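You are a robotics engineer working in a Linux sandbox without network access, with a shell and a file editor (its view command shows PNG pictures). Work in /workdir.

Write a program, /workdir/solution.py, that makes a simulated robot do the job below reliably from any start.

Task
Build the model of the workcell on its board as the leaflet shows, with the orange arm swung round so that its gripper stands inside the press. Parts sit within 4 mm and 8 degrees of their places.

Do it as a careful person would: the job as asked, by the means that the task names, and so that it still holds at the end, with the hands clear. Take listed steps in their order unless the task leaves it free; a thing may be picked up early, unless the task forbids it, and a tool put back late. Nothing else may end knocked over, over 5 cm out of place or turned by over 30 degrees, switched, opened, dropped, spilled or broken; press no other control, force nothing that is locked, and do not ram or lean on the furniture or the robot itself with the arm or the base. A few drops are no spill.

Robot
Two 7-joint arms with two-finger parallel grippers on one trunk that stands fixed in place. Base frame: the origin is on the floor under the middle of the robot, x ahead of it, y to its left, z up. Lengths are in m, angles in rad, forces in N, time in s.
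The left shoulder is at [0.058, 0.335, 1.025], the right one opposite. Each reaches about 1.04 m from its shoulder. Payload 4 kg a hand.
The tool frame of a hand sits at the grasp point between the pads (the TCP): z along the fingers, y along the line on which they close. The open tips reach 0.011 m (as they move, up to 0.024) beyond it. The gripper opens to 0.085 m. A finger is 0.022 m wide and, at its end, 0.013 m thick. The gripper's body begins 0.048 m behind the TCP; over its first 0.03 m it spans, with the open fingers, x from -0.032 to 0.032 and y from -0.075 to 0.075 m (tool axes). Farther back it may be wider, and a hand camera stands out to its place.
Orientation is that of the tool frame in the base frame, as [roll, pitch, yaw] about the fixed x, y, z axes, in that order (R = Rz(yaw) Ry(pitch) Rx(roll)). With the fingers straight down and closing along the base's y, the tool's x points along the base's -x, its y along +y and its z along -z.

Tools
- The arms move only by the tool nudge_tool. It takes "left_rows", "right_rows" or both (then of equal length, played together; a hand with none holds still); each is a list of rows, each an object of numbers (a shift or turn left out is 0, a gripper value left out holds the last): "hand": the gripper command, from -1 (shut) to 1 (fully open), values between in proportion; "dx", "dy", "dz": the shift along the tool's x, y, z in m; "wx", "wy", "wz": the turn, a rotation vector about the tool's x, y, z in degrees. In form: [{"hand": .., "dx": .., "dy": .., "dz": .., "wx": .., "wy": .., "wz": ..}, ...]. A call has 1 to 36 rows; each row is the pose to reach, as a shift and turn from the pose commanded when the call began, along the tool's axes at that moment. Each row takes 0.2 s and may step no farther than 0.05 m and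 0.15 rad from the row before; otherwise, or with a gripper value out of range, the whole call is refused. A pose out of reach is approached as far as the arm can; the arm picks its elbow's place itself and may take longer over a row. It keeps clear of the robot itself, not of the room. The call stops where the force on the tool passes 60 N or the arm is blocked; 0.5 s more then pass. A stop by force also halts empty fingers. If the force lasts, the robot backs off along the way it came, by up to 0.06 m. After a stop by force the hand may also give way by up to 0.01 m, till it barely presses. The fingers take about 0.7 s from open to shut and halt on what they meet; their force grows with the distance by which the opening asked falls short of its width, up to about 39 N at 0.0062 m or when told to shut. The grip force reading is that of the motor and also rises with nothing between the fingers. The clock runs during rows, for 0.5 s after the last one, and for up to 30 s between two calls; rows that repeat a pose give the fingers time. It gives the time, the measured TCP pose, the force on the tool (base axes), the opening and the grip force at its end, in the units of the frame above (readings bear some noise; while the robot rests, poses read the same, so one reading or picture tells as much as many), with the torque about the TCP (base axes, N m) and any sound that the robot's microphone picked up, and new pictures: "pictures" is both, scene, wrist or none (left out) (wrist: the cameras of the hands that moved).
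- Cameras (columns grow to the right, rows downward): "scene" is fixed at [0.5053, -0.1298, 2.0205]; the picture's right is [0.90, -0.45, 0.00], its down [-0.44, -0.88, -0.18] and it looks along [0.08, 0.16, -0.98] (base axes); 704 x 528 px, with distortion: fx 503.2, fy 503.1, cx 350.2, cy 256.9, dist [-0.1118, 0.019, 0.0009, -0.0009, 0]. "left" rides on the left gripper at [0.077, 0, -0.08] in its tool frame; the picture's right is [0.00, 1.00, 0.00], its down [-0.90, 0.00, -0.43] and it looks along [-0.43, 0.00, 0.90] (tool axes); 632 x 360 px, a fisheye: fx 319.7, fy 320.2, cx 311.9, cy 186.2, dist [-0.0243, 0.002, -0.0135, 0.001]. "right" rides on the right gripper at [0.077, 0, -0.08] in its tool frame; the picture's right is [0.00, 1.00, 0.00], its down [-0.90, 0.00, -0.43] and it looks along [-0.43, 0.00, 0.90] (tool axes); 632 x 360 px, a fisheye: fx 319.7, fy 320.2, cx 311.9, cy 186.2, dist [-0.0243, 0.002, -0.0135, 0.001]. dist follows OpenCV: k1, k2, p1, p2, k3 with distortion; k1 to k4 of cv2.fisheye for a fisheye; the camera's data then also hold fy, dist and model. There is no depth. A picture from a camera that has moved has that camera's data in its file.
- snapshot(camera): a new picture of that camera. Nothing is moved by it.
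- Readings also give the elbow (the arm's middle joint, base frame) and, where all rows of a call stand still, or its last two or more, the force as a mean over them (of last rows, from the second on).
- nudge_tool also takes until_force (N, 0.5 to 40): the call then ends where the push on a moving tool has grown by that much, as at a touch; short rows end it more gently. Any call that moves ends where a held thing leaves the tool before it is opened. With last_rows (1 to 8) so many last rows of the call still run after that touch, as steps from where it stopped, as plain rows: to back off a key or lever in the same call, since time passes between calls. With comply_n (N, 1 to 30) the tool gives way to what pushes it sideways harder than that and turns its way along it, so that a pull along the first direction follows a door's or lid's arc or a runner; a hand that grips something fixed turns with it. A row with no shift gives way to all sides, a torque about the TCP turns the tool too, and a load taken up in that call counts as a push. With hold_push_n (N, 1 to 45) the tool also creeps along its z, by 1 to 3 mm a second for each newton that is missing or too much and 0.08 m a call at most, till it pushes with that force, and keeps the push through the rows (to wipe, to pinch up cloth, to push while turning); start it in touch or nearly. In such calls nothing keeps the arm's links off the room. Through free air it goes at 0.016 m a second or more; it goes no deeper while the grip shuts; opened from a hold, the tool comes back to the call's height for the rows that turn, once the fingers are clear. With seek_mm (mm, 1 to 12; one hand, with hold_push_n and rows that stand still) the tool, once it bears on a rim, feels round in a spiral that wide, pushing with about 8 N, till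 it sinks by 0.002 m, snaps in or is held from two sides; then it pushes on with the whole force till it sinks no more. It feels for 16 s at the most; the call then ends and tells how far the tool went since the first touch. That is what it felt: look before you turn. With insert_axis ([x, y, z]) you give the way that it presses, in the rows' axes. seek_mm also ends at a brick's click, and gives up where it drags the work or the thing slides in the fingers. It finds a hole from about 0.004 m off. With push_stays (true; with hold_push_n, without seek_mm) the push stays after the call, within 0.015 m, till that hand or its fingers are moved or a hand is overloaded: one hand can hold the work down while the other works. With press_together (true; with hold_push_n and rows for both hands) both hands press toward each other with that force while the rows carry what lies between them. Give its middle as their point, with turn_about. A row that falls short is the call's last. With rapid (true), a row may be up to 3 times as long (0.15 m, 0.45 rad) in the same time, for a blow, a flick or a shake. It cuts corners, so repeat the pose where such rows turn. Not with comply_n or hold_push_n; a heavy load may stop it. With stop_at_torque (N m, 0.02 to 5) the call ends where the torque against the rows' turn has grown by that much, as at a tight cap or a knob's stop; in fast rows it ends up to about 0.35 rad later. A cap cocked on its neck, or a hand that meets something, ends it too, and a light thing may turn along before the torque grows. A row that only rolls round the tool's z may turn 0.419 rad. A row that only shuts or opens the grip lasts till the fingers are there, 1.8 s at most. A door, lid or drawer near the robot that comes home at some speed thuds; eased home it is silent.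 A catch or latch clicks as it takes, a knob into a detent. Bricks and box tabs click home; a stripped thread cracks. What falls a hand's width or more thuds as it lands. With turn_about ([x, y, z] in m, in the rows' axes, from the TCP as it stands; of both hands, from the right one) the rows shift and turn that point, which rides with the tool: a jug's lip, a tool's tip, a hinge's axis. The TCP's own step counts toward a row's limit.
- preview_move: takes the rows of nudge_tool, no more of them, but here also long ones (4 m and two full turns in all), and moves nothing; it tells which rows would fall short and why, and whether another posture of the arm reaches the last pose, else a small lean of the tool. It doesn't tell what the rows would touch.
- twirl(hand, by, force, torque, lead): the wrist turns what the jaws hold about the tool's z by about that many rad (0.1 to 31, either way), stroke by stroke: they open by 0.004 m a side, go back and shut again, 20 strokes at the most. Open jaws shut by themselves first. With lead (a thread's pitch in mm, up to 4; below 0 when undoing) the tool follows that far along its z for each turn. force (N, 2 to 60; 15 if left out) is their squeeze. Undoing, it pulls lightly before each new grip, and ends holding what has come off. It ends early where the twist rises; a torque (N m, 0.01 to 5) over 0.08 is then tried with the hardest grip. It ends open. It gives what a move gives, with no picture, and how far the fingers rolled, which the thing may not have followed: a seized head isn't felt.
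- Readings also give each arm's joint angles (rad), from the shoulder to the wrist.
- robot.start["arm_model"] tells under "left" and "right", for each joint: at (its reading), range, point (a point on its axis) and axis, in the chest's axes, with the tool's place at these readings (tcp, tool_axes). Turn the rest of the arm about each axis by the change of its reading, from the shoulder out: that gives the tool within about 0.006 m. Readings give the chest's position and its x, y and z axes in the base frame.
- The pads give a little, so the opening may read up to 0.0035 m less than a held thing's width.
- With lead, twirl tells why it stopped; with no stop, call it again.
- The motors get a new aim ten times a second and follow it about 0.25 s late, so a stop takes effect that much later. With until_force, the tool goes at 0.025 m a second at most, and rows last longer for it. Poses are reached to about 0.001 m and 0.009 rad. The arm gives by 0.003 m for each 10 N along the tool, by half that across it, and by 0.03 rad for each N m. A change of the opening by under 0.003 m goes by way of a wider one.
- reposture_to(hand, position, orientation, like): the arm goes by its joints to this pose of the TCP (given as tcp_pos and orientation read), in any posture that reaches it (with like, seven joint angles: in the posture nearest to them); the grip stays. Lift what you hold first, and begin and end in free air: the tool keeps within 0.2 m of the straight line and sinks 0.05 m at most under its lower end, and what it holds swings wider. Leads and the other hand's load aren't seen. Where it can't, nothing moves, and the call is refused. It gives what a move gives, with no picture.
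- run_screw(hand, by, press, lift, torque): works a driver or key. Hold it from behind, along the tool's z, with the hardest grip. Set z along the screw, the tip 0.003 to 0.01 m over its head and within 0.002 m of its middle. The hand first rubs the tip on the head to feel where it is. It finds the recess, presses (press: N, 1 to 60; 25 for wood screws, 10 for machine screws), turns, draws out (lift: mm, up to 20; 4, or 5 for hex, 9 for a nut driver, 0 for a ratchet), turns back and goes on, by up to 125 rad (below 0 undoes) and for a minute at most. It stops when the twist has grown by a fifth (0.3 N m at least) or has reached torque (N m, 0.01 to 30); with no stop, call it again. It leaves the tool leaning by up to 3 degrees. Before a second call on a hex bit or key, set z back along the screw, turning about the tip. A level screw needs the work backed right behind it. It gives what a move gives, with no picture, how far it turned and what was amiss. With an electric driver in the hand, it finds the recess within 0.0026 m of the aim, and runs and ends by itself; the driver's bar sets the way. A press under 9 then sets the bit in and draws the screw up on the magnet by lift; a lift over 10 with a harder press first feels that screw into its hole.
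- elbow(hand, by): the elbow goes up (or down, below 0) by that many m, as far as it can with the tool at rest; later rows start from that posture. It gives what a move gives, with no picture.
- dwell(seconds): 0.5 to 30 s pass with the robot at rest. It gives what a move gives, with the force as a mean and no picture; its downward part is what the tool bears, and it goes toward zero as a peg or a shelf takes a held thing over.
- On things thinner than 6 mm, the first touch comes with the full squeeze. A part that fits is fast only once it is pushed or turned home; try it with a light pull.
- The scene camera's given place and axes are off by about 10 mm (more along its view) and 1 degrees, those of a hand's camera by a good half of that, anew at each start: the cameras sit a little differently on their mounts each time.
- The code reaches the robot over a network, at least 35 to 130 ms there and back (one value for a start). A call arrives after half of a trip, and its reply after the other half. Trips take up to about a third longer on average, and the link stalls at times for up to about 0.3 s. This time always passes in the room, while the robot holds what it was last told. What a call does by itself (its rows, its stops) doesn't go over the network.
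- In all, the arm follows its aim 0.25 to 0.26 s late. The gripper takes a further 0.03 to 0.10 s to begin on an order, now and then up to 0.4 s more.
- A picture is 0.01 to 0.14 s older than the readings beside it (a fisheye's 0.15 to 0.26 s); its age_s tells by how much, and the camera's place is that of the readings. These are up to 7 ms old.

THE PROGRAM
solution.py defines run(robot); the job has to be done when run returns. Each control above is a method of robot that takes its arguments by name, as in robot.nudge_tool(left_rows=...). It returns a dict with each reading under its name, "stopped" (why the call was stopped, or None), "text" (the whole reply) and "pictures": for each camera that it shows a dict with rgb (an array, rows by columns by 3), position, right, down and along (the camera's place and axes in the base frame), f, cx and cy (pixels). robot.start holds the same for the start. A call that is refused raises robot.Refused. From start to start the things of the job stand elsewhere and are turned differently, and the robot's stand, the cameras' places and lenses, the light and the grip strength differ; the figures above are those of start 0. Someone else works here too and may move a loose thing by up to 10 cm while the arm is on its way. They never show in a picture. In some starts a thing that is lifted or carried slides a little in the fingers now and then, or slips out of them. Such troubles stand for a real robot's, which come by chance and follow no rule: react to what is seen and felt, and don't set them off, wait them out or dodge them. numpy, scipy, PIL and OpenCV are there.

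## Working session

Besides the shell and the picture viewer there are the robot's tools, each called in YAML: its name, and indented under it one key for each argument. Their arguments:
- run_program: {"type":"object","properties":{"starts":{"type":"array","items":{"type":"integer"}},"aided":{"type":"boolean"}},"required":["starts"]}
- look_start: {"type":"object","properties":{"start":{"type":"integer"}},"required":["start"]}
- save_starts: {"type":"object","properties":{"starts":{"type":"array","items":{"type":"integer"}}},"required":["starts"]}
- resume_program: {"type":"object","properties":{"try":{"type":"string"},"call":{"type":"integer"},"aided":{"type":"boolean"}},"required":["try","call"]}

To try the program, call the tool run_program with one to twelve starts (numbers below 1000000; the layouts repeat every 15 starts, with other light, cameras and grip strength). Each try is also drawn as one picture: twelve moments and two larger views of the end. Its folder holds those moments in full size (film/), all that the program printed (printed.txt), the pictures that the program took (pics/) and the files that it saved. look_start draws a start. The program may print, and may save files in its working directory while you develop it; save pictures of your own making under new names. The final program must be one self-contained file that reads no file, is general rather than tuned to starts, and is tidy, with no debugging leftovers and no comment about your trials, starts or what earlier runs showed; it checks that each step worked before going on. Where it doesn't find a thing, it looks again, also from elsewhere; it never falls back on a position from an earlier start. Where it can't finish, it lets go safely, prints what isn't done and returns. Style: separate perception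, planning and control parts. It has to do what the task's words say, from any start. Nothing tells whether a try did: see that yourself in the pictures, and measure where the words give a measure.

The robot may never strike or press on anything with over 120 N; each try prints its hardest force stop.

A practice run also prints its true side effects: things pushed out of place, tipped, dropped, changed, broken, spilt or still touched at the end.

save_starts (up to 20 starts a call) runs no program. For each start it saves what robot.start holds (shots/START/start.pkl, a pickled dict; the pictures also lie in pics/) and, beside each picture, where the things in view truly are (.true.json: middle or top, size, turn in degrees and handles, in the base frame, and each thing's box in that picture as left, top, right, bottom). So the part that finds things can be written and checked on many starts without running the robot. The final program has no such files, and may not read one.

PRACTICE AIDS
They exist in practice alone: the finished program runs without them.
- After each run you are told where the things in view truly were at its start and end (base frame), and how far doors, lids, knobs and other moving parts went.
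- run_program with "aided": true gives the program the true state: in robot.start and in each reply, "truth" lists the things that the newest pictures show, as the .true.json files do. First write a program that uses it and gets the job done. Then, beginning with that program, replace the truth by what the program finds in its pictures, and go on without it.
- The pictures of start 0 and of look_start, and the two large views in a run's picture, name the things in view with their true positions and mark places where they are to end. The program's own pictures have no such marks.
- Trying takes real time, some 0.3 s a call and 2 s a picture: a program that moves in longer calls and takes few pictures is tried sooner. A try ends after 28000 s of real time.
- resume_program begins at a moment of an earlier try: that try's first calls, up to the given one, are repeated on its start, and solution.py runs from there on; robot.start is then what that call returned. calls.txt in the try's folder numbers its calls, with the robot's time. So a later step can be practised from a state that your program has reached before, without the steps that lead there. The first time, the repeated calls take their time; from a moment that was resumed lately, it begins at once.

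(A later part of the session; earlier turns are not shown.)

```bash
cd /workdir; ls runs/003_start2 runs/003_start2/pics; head -c 5000 runs/003_start2/printed.txt; grep -n "left_tcp\|reach\|left_joint" runs/003_start2/printed.txt; cat runs/003_start2/calls.txt | cut -c1-200
```

```text
runs/003_start2:
calls.txt
film
film.png
pics
printed.txt
solution.py

runs/003_start2/pics:
000_left.json
000_left.png
000_right.json
000_right.png
000_scene.json
000_scene.png
003_left.json
003_left.png
006_left.json
006_left.png
008_left.json
008_left.png
010_left.json
010_left.png
013_left.json
013_left.png
015_left.json
015_left.png
017_left.json
017_left.png
019_left.json
019_left.png
022_left.json
022_left.png
024_left.json
024_left.png
026_left.json
026_left.png
027_scene.json
027_scene.png
dict_keys(['stopped', 'text', 't', 'left_tcp_pos', 'left_orientation', 'left_force', 'left_torque', 'left_finger_gap', 'left_grip_force', 'left_joint angles', 'left_elbow', 'right_tcp_pos', 'right_orientation', 'right_force', 'right_torque', 'right_finger_gap', 'right_grip_force', 'right_joint angles', 'right_elbow', 'chest position', 'chest axes', 'truth', 'pictures', 'arm_model'])
{'left': {'at': [-0.14748, 0.46705, -0.67998, 1.4015, 0.29269, 1.3741, 2.60508], 'range': [[-3.05433, 3.05433], [-2.19911, 2.19911], [-3.05433, 3.05433], [0.03491, 2.53073], [-3.05433, 3.05433], [-2.04204, 2.04204], [-3.05433, 3.05433]], 'point': [[0.06, 0.33, -0.1284], [0.0592, 0.3353, 0.0], [0.152, 0.3556, 0.1878], [0.2429, 0.364, 0.3775], [0.4158, 0.2541, 0.3387], [0.505, 0.2009, 0.3181], [0.505, 0.2007, 0.1506]], 'axis': [[0.0, 0.0, -1.0], [-0.147, 0.9891, 0.0], [0.4454, 0.0662, 0.8929], [0.441, 0.8517, -0.2831], [0.8431, -0.5013, -0.1947], [0.511, 0.8596, -0.0001], [0.0005, -0.0004, -1.0]], 'slides': [False, False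, False, False, False, False, False], 'tcp': [0.5051, 0.2006, 0.0086], 'tool_axes': [[-1.0, -0.0002, -0.0005], [-0.0002, 1.0, -0.0004], [0.0005, -0.0004, -1.0]]}, 'right': {'at': [-0.10158, 0.32097, -0.74124, 1.47986, 0.21694, 1.42401, 2.49547], 'range': [[-3.05433, 3.05433], [-2.19911, 2.19911], [-3.05433, 3.05433], [0.03491, 2.53073], [-3.05433, 3.05433], [-2.04204, 2.04204], [-3.05433, 3.05433]], 'point': [[0.06, -0.33, -0.1284], [0.0595, -0.3353, 0.0], [0.1248, -0.3484, 0.1996], [0.1873, -0.3501, 0.4006], [0.3484, -0.2209, 0.3716], [0.432, -0.1576, 0.3562], [0.4319, -0.1574, 0.1888]], 'axis': [[0.0, 0.0, 1.0], [0.1014, 0.9948, 0.0], [-0.3139, 0.032, -0.9489], [-0.5627, 0.7988, 0.213], [-0.7901, -0.5954, 0.1456], [-0.6018, 0.7986, 0.0001], [-0.0004, -0.0005, 1.0]], 'slides': [False, False, False, False, False, False, False], 'tcp': [0.432, -0.1574, 0.0467], 'tool_axes': [[-1.0, 0.0004, -0.0004], [0.0004, 1.0, 0.0005], [0.0004, 0.0005, -1.0]]}}
[-0.79639987  0.07581058  0.6       ]
t: 4.8
left_tcp_pos: [0.8277, 0.2404, 1.0018]
left_orientation: [-3.136, 0.302, 3.084]
left_force: [0.2, -0.3, -0.3]
left_torque: [0.02, 0.0, -0.01]
left_finger_gap: 0.0852
left_grip_force: 0.1
left_joint angles: [0.106, 1.176, -0.532, 0.068, 0.538, 1.606, 3.061]
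left_elbow: [0.4445, 0.2972, 1.1876]
left hand out of reach, approached as far as the arm can: row 8 (row 8: joint 7 at its end (1 is at the shoulder); short by 0.011 m and 0.017 rad)
right_tcp_pos: [0.4033, -0.3998, 1.0994]
right_orientation: [-3.141, 0.0, 3.142]
right_force: [0.1, -0.3, -0.2]
right_torque: [0.0, 0.02, -0.03]
right_finger_gap: 0.0852
right_grip_force: 0.0
right_joint angles: [-1.185, 0.264, -1.25, 1.567, 0.25, 1.491, 3.068]
right_elbow: [0.0905, -0.4309, 1.4318]
left joints allow a turn about the tool's z of: [0.0, -6.109]
chest position: [-0.0, 0.0017, 1.0253]
chest axes: [[1.0, 0.0, 0.0], [0.0, 1.0, 0.0], [0.0, 0.0, 1.0]]
t: 6.6
left_tcp_pos: [0.836, 0.2353, 0.9993]
left_orientation: [-3.132, 0.319, 3.081]
left_force: [0.5, 0.1, 0.2]
left_torque: [-0.03, -0.01, -0.04]
left_finger_gap: 0.0852
left_grip_force: 0.1
left_joint angles: [0.12, 1.199, -0.529, 0.019, 0.538, 1.606, 3.075]
left_elbow: [0.4493, 0.2905, 1.1824]
left hand out of reach, approached as far as the arm can: row 1 (row 1: joint 4, 7 at its end (1 is at the shoulder); short by 0.031 m and 0.017 rad)
right_tcp_pos: [0.4033, -0.3998, 1.0994]
right_orientation: [-3.141, 0.0, 3.142]
right_force: [0.2, -0.5, 0.2]
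right_torque: [0.01, -0.01, -0.01]
right_finger_gap: 0.0852
right_grip_force: 0.0
right_joint angles: [-1.185, 0.264, -1.25, 1.567, 0.25, 1.491, 3.068]
right_elbow: [0.0905, -0.4309, 1.4318]
left joints allow a turn about the tool's z of: [0.0, -6.109]
chest position: [-0.0, 0.0017, 1.0253]
chest axes: [[1.0, 0.0, 0.0], [0.0, 1.0, 0.0], [0.0, 0.0, 1.0]]
t: 7.5
left_tcp_pos: [0.8405, 0.2285, 0.9981]
left_orientation: [-3.135, 0.335, 3.077]
left_force: [-0.5, 0.7, 0.2]
left_torque: [-0.02, -0.01, -0.02]
left_finger_gap: 0.0852
left_grip_force: 0.1
left_joint angles: [0.131, 1.203, -0.525, 0.019, 0.539, 1.59, 3.07]
left_elbow: [0.4485, 0.2838, 1.1773]
left hand out of reach, approached as far as the arm can: row 1 (row 1: joint 4, 7 at its end (1 is at the shoulder); short by 0.032 m and 0.017 rad)
right_tcp_pos: [0.4033, -0.3999, 1.0994]
right_orientation: [-3.141, 0.0, 3.142]
right_force: [-0.2, -0.5, 0.1]
right_torque: [0.03, 0.0, 0.01]
right_finger_gap: 0.0852
right_grip_force: 0.1
right_joint angles: [-1.187, 0.264, -1.25, 1.567, 0.25, 1.491, 3.068]
right_elbow: [0.0905, -0.4309, 1.4318]
left joints allow a turn about the tool's z of: [0.0, -6.109]
chest position: [-0.0, 0.0017, 1.0253]
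chest axes: [[1.0, 0.0, 0.0], [0.0, 1.0, 0.0], [0.0, 0.0, 1.0]]
t: 10.2
left_tcp_pos: [0.844, 0.2183, 0.9964]
left_orientation: [-3.136, 0.348, 3.076]
left_force: [0.0, 0.0, 0.1]
left_torque: [0.01, 0.0, 0.02]
left_finger_gap: 0.0852
left_grip_force: 0.1
left_joint angles: [0.147, 1.206, -0.52, 0.019, 0.51:dict_keys(['stopped', 'text', 't', 'left_tcp_pos', 'left_orientation', 'left_force', 'left_torque', 'left_finger_gap', 'left_grip_force', 'left_joint angles', 'left_elbow', 'right_tcp_pos', 'right_orientation', 'right_force', 'right_torque', 'right_finger_gap', 'right_grip_force', 'right_joint angles', 'right_elbow', 'chest position', 'chest axes', 'truth', 'pictures', 'arm_model'])
5:left_tcp_pos: [0.8277, 0.2404, 1.0018]
11:left_joint angles: [0.106, 1.176, -0.532, 0.068, 0.538, 1.606, 3.061]
13:left hand out of reach, approached as far as the arm can: row 8 (row 8: joint 7 at its end (1 is at the shoulder); short by 0.011 m and 0.017 rad)
26:left_tcp_pos: [0.836, 0.2353, 0.9993]
32:left_joint angles: [0.12, 1.199, -0.529, 0.019, 0.538, 1.606, 3.075]
34:left hand out of reach, approached as far as the arm can: row 1 (row 1: joint 4, 7 at its end (1 is at the shoulder); short by 0.031 m and 0.017 rad)
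47:left_tcp_pos: [0.8405, 0.2285, 0.9981]
53:left_joint angles: [0.131, 1.203, -0.525, 0.019, 0.539, 1.59, 3.07]
55:left hand out of reach, approached as far as the arm can: row 1 (row 1: joint 4, 7 at its end (1 is at the shoulder); short by 0.032 m and 0.017 rad)
68:left_tcp_pos: [0.844, 0.2183, 0.9964]
74:left_joint angles: [0.147, 1.206, -0.52, 0.019, 0.541, 1.573, 3.056]
76:left hand out of reach, approached as far as the arm can: row 1 (row 1: joint 4, 7 at its end (1 is at the shoulder); short by 0.035 m and 0.0 rad)
89:left_tcp_pos: [0.8494, 0.1907, 0.9883]
95:left_joint angles: [0.183, 1.211, -0.192, 0.031, 0.223, 1.532, 3.028]
97:left hand out of reach, approached as far as the arm can: row 1 (row 1: joint 4, 7 at its end (1 is at the shoulder); short by 0.011 m and 0.0 rad)
110:left_tcp_pos: [0.8537, 0.1843, 0.9836]
116:left_joint angles: [0.195, 1.227, -0.188, 0.019, 0.227, 1.518, 3.019]
118:left hand out of reach, approached as far as the arm can: row 1 (row 1: joint 4, 7 at its end (1 is at the shoulder); short by 0.034 m and 0.017 rad)
131:left_tcp_pos: [0.8593, 0.1829, 0.9765]
137:left_joint angles: [0.192, 1.236, -0.19, 0.024, 0.223, 1.492, 3.019]
139:left hand out of reach, approached as far as the arm can: row 1 (row 1: joint 4, 7 at its end (1 is at the shoulder); short by 0.031 m and 0.017 rad)
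152:left_tcp_pos: [0.8662, 0.1895, 0.9716]
158:left_joint angles: [0.182, 1.246, -0.188, 0.019, 0.222, 1.473, 3.03]
160:left hand out of reach, approached as far as the arm can: row 1 (row 1: joint 4, 7 at its end (1 is at the shoulder); short by 0.025 m and 0.017 rad)
173:left_tcp_pos: [0.9172, 0.2676, 0.8594]
179:left_joint angles: [-0.012, 1.337, -0.707, 0.284, 0.717, 1.115, 3.063]
193:left_tcp_pos: [0.9013, 0.1345, 0.8604]
199:left_joint angles: [0.229, 1.391, -0.634, 0.108, 0.724, 1.203, 2.925]
213:left_tcp_pos: [0.8987, 0.1094, 0.8616]
219:left_joint angles: [0.279, 1.414, -0.627, 0.042, 0.721, 1.227, 2.92]
221:left hand out of reach, approached as far as the arm can: row 1 (row 1: joint 4 at its end (1 is at the shoulder); short by 0.013 m and 0.0 rad)
1 2.2 s nudge_tool
2 4.8 s nudge_tool
3 4.9 s snapshot
4 6.6 s nudge_tool
5 6.7 s snapshot
6 7.5 s nudge_tool
7 7.6 s snapshot
8 10.2 s nudge_tool
9 10.2 s snapshot
10 13.7 s nudge_tool
11 13.8 s snapshot
12 15.0 s nudge_tool
13 15.1 s snapshot
14 16.4 s nudge_tool
15 16.4 s snapshot
16 17.8 s nudge_tool
17 17.8 s snapshot
18 19.6 s nudge_tool
19 19.7 s snapshot
20 21.1 s nudge_tool
21 21.1 s snapshot
22 22.2 s nudge_tool
23 22.2 s snapshot
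24 22.3 s snapshot
25 26.0 s nudge_tool
```

View /workdir/runs/003_start2/film.png

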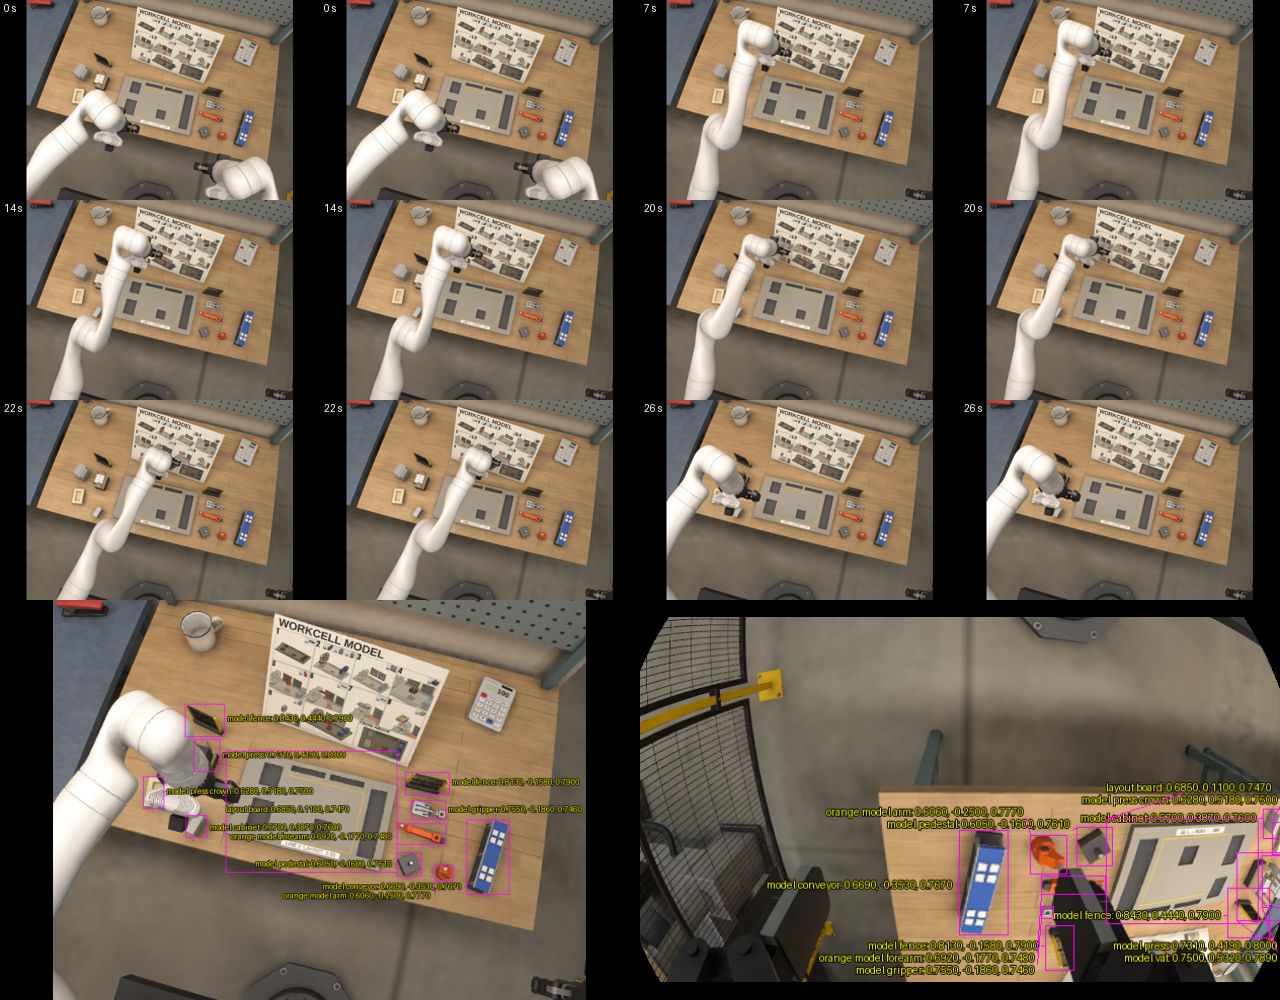

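```bash
cd /workdir; python3 -c "
from PIL import Image
ims=[Image.open(f'runs/003_start2/pics/{n:03d}_left.png').rotate(180) for n in (3,15,22,26)]
W=Image.new('RGB',(632*2,360*2))
for i,im in enumerate(ims): W.paste(im,(i%2*632,i//2*360))
W.resize((632*3,360*3),Image.LANCZOS).save('v/a.png')
"
```

```text
(no output)
```

View /workdir/v/a.png

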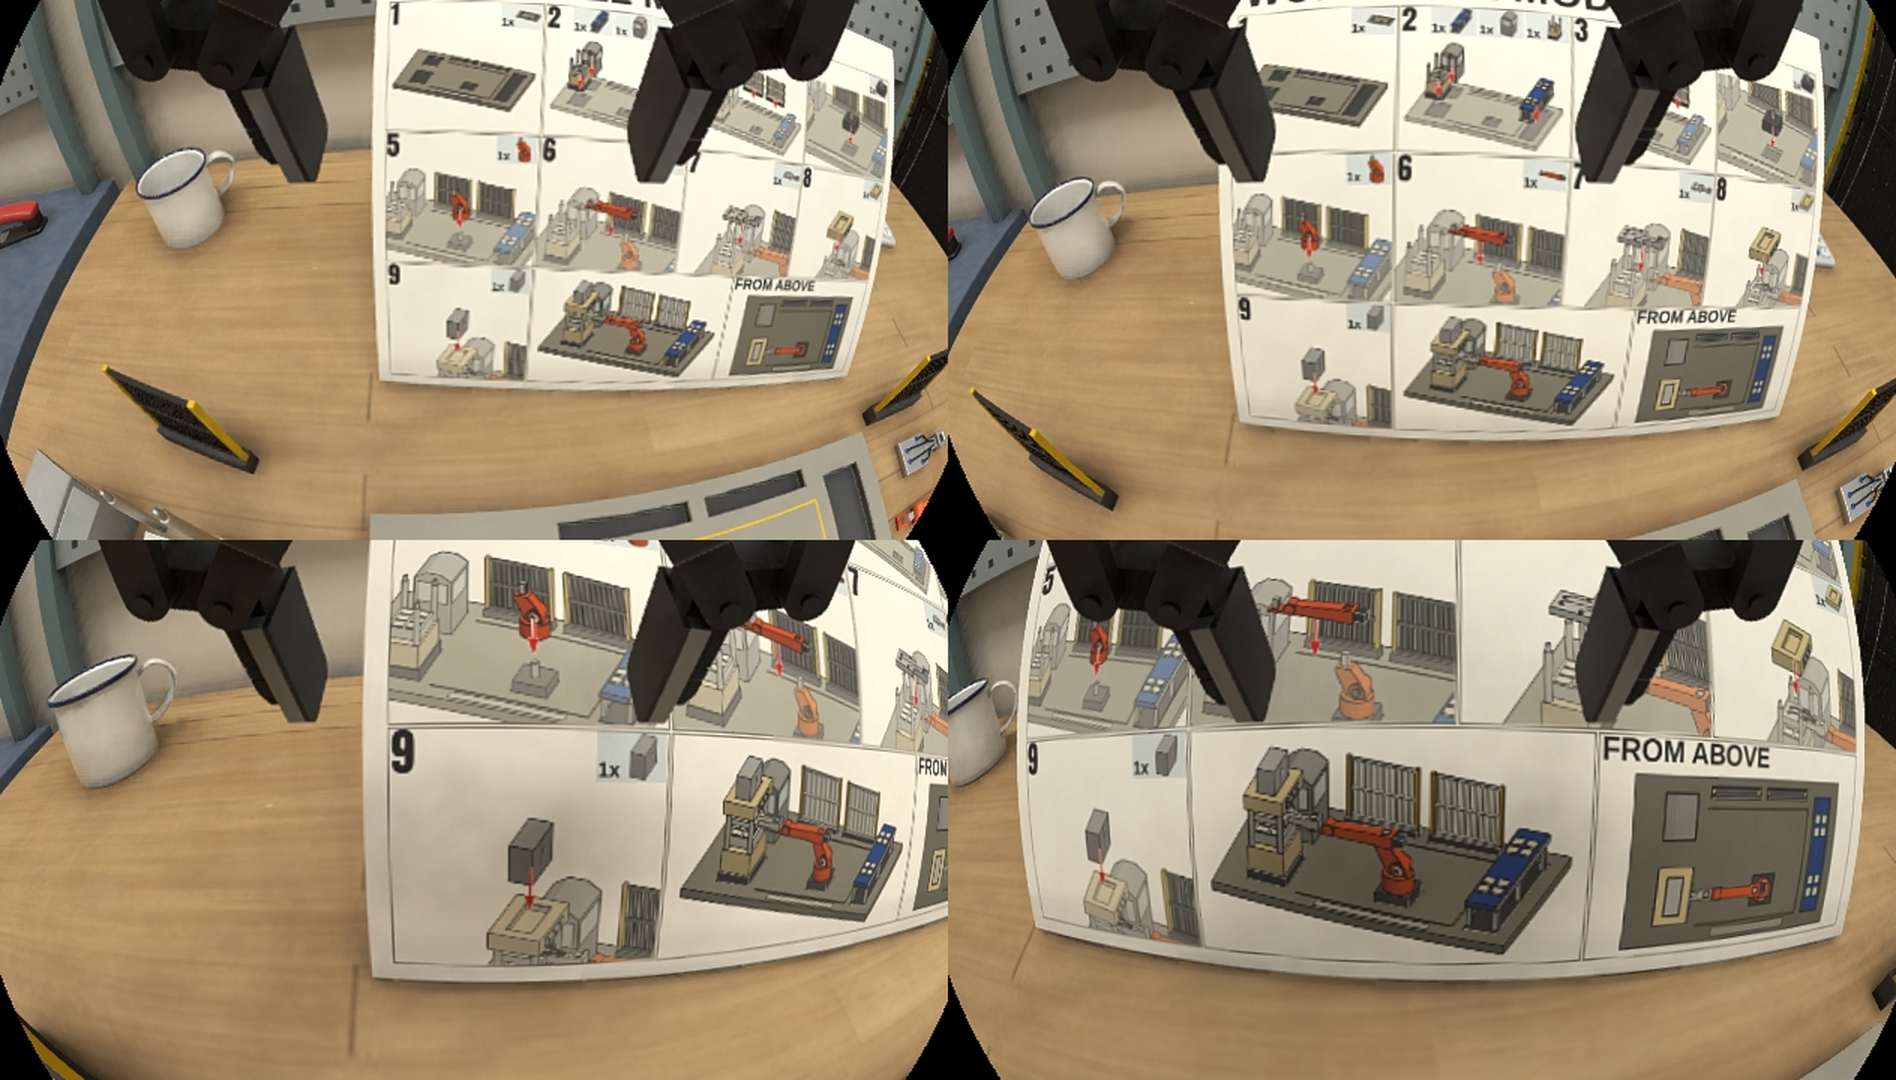

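```bash
cd /workdir
cat > dev/base.py <<'E'
import numpy as np, cv2, pickle
from scipy.spatial.transform import Rotation as Rot
CAM=np.array([0.077,0,-0.08])
def Rz(d): return Rot.from_euler('z',d,degrees=True).as_matrix()
def ori(head=0.0, lean=0.0, ldir=0.0):
    """tool down, camera side at heading head (deg); then fingers leaned by lean toward heading ldir"""
    a=np.radians(ldir); ax=np.array([np.sin(a),-np.cos(a),0])
    return Rot.from_rotvec(ax*np.radians(lean)).as_matrix()@Rz(head)@np.diag([1.,-1,-1])
def split(R):
    z=R[:,2]; ax=np.cross([0,0,-1.],z); n=np.linalg.norm(ax)
    sw=ax/n*np.arctan2(n,-z[2]) if n>1e-9 else np.zeros(3)
    x=Rot.from_rotvec(-sw).apply(R[:,0])
    return sw,np.degrees(np.arctan2(x[1],x[0]))
def reach(side,p,R):
    return np.linalg.norm(np.asarray(p)-0.3095*R[:,2]-[0.059,0.335 if side=='left' else -0.335,1.025])
class Arm:
    def __init__(s,robot,side):
        s.robot=robot; s.side=side; s.take(robot.start)
    def take(s,r):
        s.r=r
        s.p=np.array(r[s.side+'_tcp_pos']); s.R=Rot.from_euler('xyz',r[s.side+'_orientation']).as_matrix()
        s.gap=r[s.side+'_finger_gap']; s.f=np.array(r[s.side+'_force']); s.q=r[s.side+'_joint angles']
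        for l in r['text'].split('\n'):
            if 'reach' in l: print('  !',l)
        if r['stopped']: print('  stopped',r['stopped'])
        return r
    def rows(s,p,R,step=0.045,turn=0.14,hand=None):
        s0,h0=split(s.R); s1,h1=split(R)
        h0+=360*np.round((-np.degrees(s.q[6])-h0)/360)
        p=np.asarray(p,float)
        n=max(1,int(np.ceil(max(np.linalg.norm(p-s.p)/step,np.hypot(np.linalg.norm(s1-s0),np.radians(h1-h0))/turn))))
        out=[]
        for i in range(1,n+1):
            t=i/n
            Ri=Rot.from_rotvec(s0+(s1-s0)*t).as_matrix()@ori(h0+(h1-h0)*t)
            a=s.R.T@(p-s.p)*t; b=np.degrees(Rot.from_matrix(s.R.T@Ri).as_rotvec())
            row=dict(dx=a[0],dy=a[1],dz=a[2],wx=b[0],wy=b[1],wz=b[2])
            row={k:float(v) for k,v in row.items()}
            if hand is not None: row['hand']=float(hand)
            out.append(row)
        return out
    def go(s,p,R=None,step=0.045,turn=0.13,hand=None,**kw):
        R=s.R if R is None else R
        while True:
            rows=s.rows(p,R,step,turn,hand)
            r=s.take(s.robot.nudge_tool(**{s.side+'_rows':rows[:22]},**kw))
            if len(rows)<=22 or r['stopped']: return r
    def grip(s,gap,**kw):
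        h=float(np.clip(gap/0.085*2-1,-1,1))
        return s.take(s.robot.nudge_tool(**{s.side+'_rows':[dict(hand=h)]},**kw))
    def snap(s,tag=''):
        r=s.robot.snapshot(camera=s.side); print('snap',tag,r['text'][:80].replace('\n',' '),s.p,np.round(s.q,2))
        return r['pictures'][s.side]
    def camgo(s,cp,R,**kw):
        return s.go(np.asarray(cp)-R@CAM,R,**kw)
    def viewpose(s,t,dist,R):
        al=R@np.array([-0.43,0,0.903]); return np.asarray(t)-al*dist-R@CAM
    def view(s,t,dist,R,**kw):
        return s.go(s.viewpose(t,dist,R),R,**kw)
E
cat dev/base.py > solution.py; cat >> solution.py <<'E'

def run(robot):
    L=Arm(robot,'left'); Rr=Arm(robot,'right')
    Rr.go([0.45,-0.4,1.1],ori(0))
    L.go([0.55,0.3,1.05],ori(0))
    BL=np.array([0.9016,0.322,0.745]); BR=np.array([0.8626,-0.0877,0.745])
    ex=(BR-BL)/np.linalg.norm(BR-BL)
    back=np.cross([0,0,1],ex)
    up=back*0.6+np.array([0,0,0.8])
    n=np.cross(ex,up)
    yaw=np.degrees(np.arctan2(back[1],back[0]))
    R=ori(yaw,70,yaw)
    for A,lst in ((L,[(0.15,0.215),(0.255,0.215),(0.255,0.13),(0.15,0.13)]),(Rr,[(0.36,0.215),(0.36,0.13)])):
        A.go([0.7,0.2 if A is L else -0.1,0.98],R)
        for u,v in lst:
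            A.view(BL+ex*u+up*v,0.15,R); A.snap(f'{u},{v}')
        if A is Rr:
            A.view(BL+ex*0.34+up*0.05,0.16,ori(yaw,52,yaw)); A.snap('above')
        A.go([0.6,0.3 if A is L else -0.3,1.0],R)
        A.go([0.5,0.4 if A is L else -0.4,1.05],ori(0))
E
```

```text
(no output)
```

run_program:
  starts: [2]
  aided: true

```text
start 2: the program ran to its end; ended at 33 s after 24 calls; force stops 0; side effects: none; picture: runs/004_start2/film.png
truly, at the start (base frame, m): model press middle [0.731, 0.419, 0.8], turned -93.0 degrees; model press crown middle [0.628, 0.518, 0.75], turned -82.0 degrees; model cabinet middle [0.57, 0.387, 0.76], turned -105.0 degrees; model vat middle [0.75, 0.532, 0.789], turned -104.0 degrees; model conveyor middle [0.669, -0.353, 0.767], turned -98.0 degrees; model fence middle [0.843, 0.444, 0.79], turned -103.0 degrees; model fence middle [0.813, -0.158, 0.79], turned -90.0 degrees; model pedestal middle [0.605, -0.16, 0.761], turned -55.0 degrees; orange model arm middle [0.606, -0.25, 0.777], turned -88.0 degrees; orange model forearm middle [0.692, -0.177, 0.748], turned -96.0 degrees; model gripper middle [0.755, -0.186, 0.746], turned -92.0 degrees; layout board middle [0.685, 0.11, 0.747], turned -90.0 degrees
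truly, at the end (base frame, m): model press middle [0.731, 0.419, 0.8], turned -93.0 degrees; model press crown middle [0.628, 0.518, 0.75], turned -82.0 degrees; model cabinet middle [0.57, 0.387, 0.76], turned -105.0 degrees; model vat middle [0.75, 0.532, 0.789], turned -104.0 degrees; model conveyor middle [0.669, -0.353, 0.767], turned -98.0 degrees; model fence middle [0.843, 0.444, 0.79], turned -103.0 degrees; model fence middle [0.813, -0.158, 0.79], turned -90.0 degrees; model pedestal middle [0.605, -0.16, 0.761], turned -55.0 degrees; orange model arm middle [0.606, -0.25, 0.777], turned -88.0 degrees; orange model forearm middle [0.692, -0.177, 0.748], turned -96.0 degrees; model gripper middle [0.755, -0.186, 0.746], turned -92.0 degrees
  ! right hand out of reach, approached as far as the arm can: row 10 (row 10: joint 6, 7 at its end (1 is at the shoulder); short by 0.004 m and 0.035 rad)
  ! right hand out of reach, approached as far as the arm can: row 1 (row 1: joint 6, 7 at its end (1 is at the shoulder); short by 0.01 m and 0.122 rad)
snap 0.15,0.215 taken [0.9621 0.1683 0.9249] [ 0.38  1.11  0.36  1.13  0.01 -0.27 -0.35]
snap 0.255,0.215 taken [0.9463 0.0624 0.9237] [ 0.62  1.18  0.6   1.04 -0.25 -0.15 -0.36]
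snap 0.255,0.13 taken [0.9017 0.0657 0.8554] [ 0.7   1.23  0.61  1.25 -0.3  -0.36 -0.38]
snap 0.15,0.13 taken [0.9085 0.169  0.8551] [ 0.48  1.16  0.47  1.36 -0.02 -0.52 -0.44]
  ! right hand out of reach, approached as far as the arm can: row 1 (row 1: joint 6, 7 at its end (1 is at the shoulder); short by 0.017 m and 0.122 rad)
  ! right hand out of reach, approached as far as the arm can: row 1 (row 1: joint 6, 7 at its end (1 is at the shoulder); short by 0.03 m and 0.122 rad)
snap 0.36,0.215 taken [ 0.4422 -0.2492  1.0775] [-0.5   1.05 -2.11  1.54  1.02  2.04  3.07]
  ! right hand out of reach, approached as far as the arm can: row 1 (row 1: joint 6, 7 at its end (1 is at the shoulder); short by 0.029 m and 0.122 rad)
snap 0.36,0.13 taken [ 0.4437 -0.2468  1.0769] [-0.5   1.06 -2.12  1.54  1.03  2.04  3.06]
  ! right hand out of reach, approached as far as the arm can: row 1 (row 1: joint 6, 7 at its end (1 is at the shoulder); short by 0.03 m and 0.105 rad)
snap above taken [ 0.4454 -0.2425  1.0744] [-0.48  1.07 -2.12  1.55  1.05  2.05  3.06]
  ! right hand out of reach, approached as far as the arm can: row 1 (row 1: joint 6, 7 at its end (1 is at the shoulder); short by 0.01 m and 0.105 rad)
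  ! right hand out of reach, approached as far as the arm can: row 1 (row 1: joint 6, 7 at its end (1 is at the shoulder); short by 0.012 m and 0.122 rad)
```

```bash
cd /workdir; sed -i "s/h0+=360\*np.round((-np.degrees(s.q\[6\])-h0)\/360)/h0+=360*np.round(((-1 if s.side=='left' else 1)*np.degrees(s.q[6])-h0)\/360)/" dev/base.py
cat dev/base.py > solution.py; cat >> solution.py <<'E'

def run(robot):
    L=Arm(robot,'left'); Rr=Arm(robot,'right')
    Rr.go([0.45,-0.4,1.1],ori(0))
    L.go([0.5,0.4,1.05],ori(0))
    BL=np.array([0.9016,0.322,0.745]); BR=np.array([0.8626,-0.0877,0.745])
    ex=(BR-BL)/np.linalg.norm(BR-BL)
    back=np.cross([0,0,1],ex)
    up=back*0.6+np.array([0,0,0.8])
    n=np.cross(ex,up)
    yaw=np.degrees(np.arctan2(back[1],back[0]))
    R=ori(yaw,70,yaw)
    for A,lst in ((Rr,[(0.36,0.215),(0.36,0.13)]),):
        A.go([0.7,0.2 if A is L else -0.1,0.98],R)
        for u,v in lst:
            A.view(BL+ex*u+up*v,0.15,R); A.snap(f'{u},{v}')
        if A is Rr:
            A.view(BL+ex*0.34+up*0.05,0.16,ori(yaw,52,yaw)); A.snap('above')
        A.go([0.6,0.3 if A is L else -0.3,1.0],R)
        A.go([0.5,0.4 if A is L else -0.4,1.05],ori(0))
    # right parts
    A=Rr
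    for t,d,R in (((0.72,-0.18,0.745),0.17,ori(0,25,0)),((0.73,-0.15,0.745),0.15,ori(0,25,0)),((0.73,-0.22,0.745),0.15,ori(0,25,0)),
                  ((0.605,-0.205,0.77),0.19,ori(0,25,0)),((0.605,-0.205,0.77),0.19,ori(0,60,0)),((0.605,-0.205,0.77),0.19,ori(90,0,0)),((0.605,-0.205,0.77),0.19,ori(-90,0,0)),((0.605,-0.205,0.77),0.19,ori(0,-15,0)),
                  ((0.669,-0.353,0.79),0.19,ori(90,25,90)),((0.669,-0.353,0.77),0.2,ori(90,55,90)),
                  ((0.813,-0.158,0.80),0.2,ori(0,65,0)),((0.813,-0.158,0.83),0.18,ori(0,30,0)),
                  ((0.685,0.0,0.754),0.2,ori(0,25,0)),((0.74,0.05,0.754),0.16,ori(0,25,0)),((0.65,0.05,0.754),0.16,ori(0,25,0))):
        p=A.viewpose(t,d,R); A.go([A.p[0],A.p[1],max(A.p[2],0.9)]); A.go([p[0],p[1],max(p[2],0.9)],R); A.go(p,R); A.snap(str(t))
    A.go([0.55,-0.1,1.0]);A.go([0.5,-0.4,1.05],ori(0))
    A=L
    for t,d,R in (((0.685,0.22,0.754),0.2,ori(0,25,0)),((0.72,0.2,0.754),0.16,ori(0,25,0)),((0.685,0.11,0.754),0.3,ori(0,25,0)),
                  ((0.731,0.419,0.85),0.17,ori(0,25,0)),((0.731,0.419,0.82),0.2,ori(0,70,0)),((0.731,0.419,0.82),0.22,ori(-90,-10,-90)),
                  ((0.75,0.532,0.8),0.2,ori(0,70,0)),((0.75,0.532,0.82),0.18,ori(0,25,0)),((0.75,0.532,0.8),0.2,ori(-60,70,-60)),
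                  ((0.628,0.518,0.76),0.16,ori(0,25,0)),((0.628,0.518,0.76),0.17,ori(0,55,0)),((0.57,0.387,0.77),0.16,ori(0,25,0)),((0.57,0.387,0.77),0.17,ori(90,0,0)),((0.57,0.387,0.77),0.17,ori(-90,0,0))):
        p=A.viewpose(t,d,R); A.go([A.p[0],A.p[1],max(A.p[2],0.92)]); A.go([p[0],p[1],max(p[2],0.92)],R); A.go(p,R); A.snap(str(t))
    A.go([A.p[0],A.p[1],1.0])
E
cat > dev/sheet.py <<'E'
import sys,glob
from PIL import Image,ImageDraw
def sheet(files,out,cols=2,scale=1.5,crop=None):
    ims=[Image.open(f).convert('RGB') for f in files]
    if crop: ims=[i.crop(crop) for i in ims]
    w,h=int(ims[0].width*scale),int(ims[0].height*scale)
    W=Image.new('RGB',(w*cols,h*((len(ims)+cols-1)//cols)))
    for i,(im,f) in enumerate(zip(ims,files)):
        im=im.resize((w,h),Image.LANCZOS); ImageDraw.Draw(im).text((4,4),f.split('/')[-1],fill=(255,255,0)); W.paste(im,(i%cols*w,i//cols*h))
    W.save(out)
E
```

```text
(no output)
```

run_program:
  starts: [2]
  aided: true

```text
start 2: the program ran to its end; ended at 182 s after 134 calls; force stops 0; side effects: none; picture: runs/005_start2/film.png
truly, at the start (base frame, m): model press middle [0.731, 0.419, 0.8], turned -93.0 degrees; model press crown middle [0.628, 0.518, 0.75], turned -82.0 degrees; model cabinet middle [0.57, 0.387, 0.76], turned -105.0 degrees; model vat middle [0.75, 0.532, 0.789], turned -104.0 degrees; model conveyor middle [0.669, -0.353, 0.767], turned -98.0 degrees; model fence middle [0.843, 0.444, 0.79], turned -103.0 degrees; model fence middle [0.813, -0.158, 0.79], turned -90.0 degrees; model pedestal middle [0.605, -0.16, 0.761], turned -55.0 degrees; orange model arm middle [0.606, -0.25, 0.777], turned -88.0 degrees; orange model forearm middle [0.692, -0.177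, 0.748], turned -96.0 degrees; model gripper middle [0.755, -0.186, 0.746], turned -92.0 degrees; layout board middle [0.685, 0.11, 0.747], turned -90.0 degrees
truly, at the end (base frame, m): model press middle [0.731, 0.419, 0.8], turned -93.0 degrees; model press crown middle [0.628, 0.518, 0.75], turned -82.0 degrees; model cabinet middle [0.57, 0.387, 0.76], turned -105.0 degrees; model vat middle [0.75, 0.532, 0.789], turned -104.0 degrees; model conveyor middle [0.669, -0.353, 0.767], turned -98.0 degrees; model fence middle [0.843, 0.444, 0.79], turned -103.0 degrees; model fence middle [0.813, -0.158, 0.79], turned -90.0 degrees; model pedestal middle [0.605, -0.16, 0.761], turned -55.0 degrees; orange model arm middle [0.544, -0.174, 0.777], turned -81.0 degrees; orange model forearm middle [0.692, -0.177, 0.748], turned -96.0 degrees; model gripper middle [0.755, -0.186, 0.746], turned -92.0 degrees; layout board middle [0.685, 0.11, 0.747], turned -90.0 degrees
]
snap (0.605, -0.205, 0.77) taken [ 0.5282 -0.2045  0.8215] [ 0.29  0.99 -0.36  2.53  2.57  1.5  -3.06]
snap (0.605, -0.205, 0.77) taken [ 0.6052 -0.2021  0.8625] [-0.31  1.16 -1.33  1.32  1.11  1.46  0.64]
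snap (0.605, -0.205, 0.77) taken [ 0.6048 -0.209   0.8602] [-0.16  0.88 -0.74  1.34  0.61  1.15 -2.22]
snap (0.605, -0.205, 0.77) taken [ 0.6338 -0.2059  0.8572] [-0.09  1.21 -1.02  0.77  0.79  1.71 -0.56]
snap (0.669, -0.353, 0.79) taken [ 0.6699 -0.3887  0.8736] [-0.69  1.34 -1.48  0.95  0.91  1.52  1.3 ]
snap (0.669, -0.353, 0.77) taken [ 0.6683 -0.4287  0.8364] [-0.75  1.63 -1.66  0.56  0.72  1.72  1.68]
snap (0.813, -0.158, 0.8) taken [ 0.7274 -0.1593  0.8485] [ 0.66  0.94  0.36  1.95 -0.37 -0.75 -0.18]
snap (0.813, -0.158, 0.83) taken [ 0.7716 -0.1565  0.904 ] [ 0.52  0.83  0.43  1.26 -0.29  0.6  -0.1 ]
snap (0.685, 0.0, 0.754) taken [ 6.497e-01 -6.000e-04  8.509e-01] [ 0.9   0.86  0.52  1.38 -0.25  0.61 -0.43]
snap (0.74, 0.05, 0.754) taken [0.7037 0.0494 0.8112] [ 0.84  1.06  0.5   1.04 -0.26  0.74 -0.51]
snap (0.65, 0.05, 0.754) taken [0.6144 0.053  0.8105] [ 1.01  0.94  0.53  1.37 -0.24  0.58 -0.57]
snap (0.685, 0.22, 0.754) taken [0.6502 0.2209 0.8486] [ 0.28  0.66  0.08  1.74  0.13  0.32 -0.34]
snap (0.72, 0.2, 0.754) taken [0.6862 0.1983 0.8079] [ 0.31  0.79  0.09  1.62  0.12  0.31 -0.37]
snap (0.685, 0.11, 0.754) taken [0.6513 0.1091 0.9482] [ 0.53  0.58  0.14  1.47  0.16  0.7  -0.53]
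snap (0.731, 0.419, 0.85) taken [0.696  0.4194 0.9156] [-0.24  0.64 -0.11  1.5  -0.02  0.58  0.18]
snap (0.731, 0.419, 0.82) taken [0.6405 0.4189 0.8616] [-0.66  1.02 -0.5   2.31  0.19 -1.23  0.46]
snap (0.731, 0.419, 0.82) taken [0.7299 0.3804 0.933 ] [0.01 1.   0.02 0.6  0.15 1.53 1.57]
snap (0.75, 0.532, 0.8) taken [0.6579 0.5345 0.8417] [-1.21  1.3  -0.92  2.08  0.28 -0.77  0.93]
snap (0.75, 0.532, 0.82) taken [0.7145 0.5326 0.8966] [-0.42  0.75 -0.08  1.34 -0.17  0.64  0.48]
snap (0.75, 0.532, 0.8) taken [0.7032 0.6123 0.8432] [-0.82  1.68 -0.77  0.02 -0.41  1.8   1.79]
snap (0.628, 0.518, 0.76) taken [0.5921 0.5183 0.8152] [-0.58  0.7  -0.21  1.85 -0.25  0.22  0.69]
snap (0.628, 0.518, 0.76) taken [0.5674 0.5156 0.7977] [-1.25  1.18 -0.88  2.27  0.02 -0.72  1.06]
snap (0.57, 0.387, 0.77) taken [0.5333 0.3904 0.8225] [-0.27  0.54 -0.12  2.16 -0.44  0.02  0.61]
snap (0.57, 0.387, 0.77) taken [0.5701 0.3816 0.8452] [ 0.27  0.75  0.63  1.57 -0.5   0.99 -1.06]
snap (0.57, 0.387, 0.77) taken [0.5725 0.392  0.8447] [-0.18  0.7  -0.09  1.54  0.07  0.9   1.63]
```

```bash
cd /workdir; ls runs/005_start2/pics/*.png | xargs -n1 basename | tr '\n' ' '; grep -v "^snap" runs/005_start2/printed.txt; python3 -c "
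import sys,glob; sys.path.insert(0,'dev')
from sheet import *
a=sorted(glob.glob('runs/004_start2/pics/0*_left.png'))[1:]
b=sorted(glob.glob('runs/005_start2/pics/*_right.png'))[1:]
sheet(a[:3]+b[:3],'v/a.png',2,1.5)
sheet(b[3:11],'v/b.png',2,1.5)
"
```

```text
000_left.png 000_right.png 000_scene.png 010_right.png 012_right.png 014_right.png 022_right.png 027_right.png 031_right.png 036_right.png 041_right.png 046_right.png 052_right.png 057_right.png 062_right.png 066_right.png 072_right.png 076_right.png 081_right.png 085_right.png 090_right.png 098_left.png 102_left.png 107_left.png 111_left.png 116_left.png 121_left.png 126_left.png 130_left.png 135_left.png 140_left.png 144_left.png 149_left.png 153_left.png 159_left.png 
```

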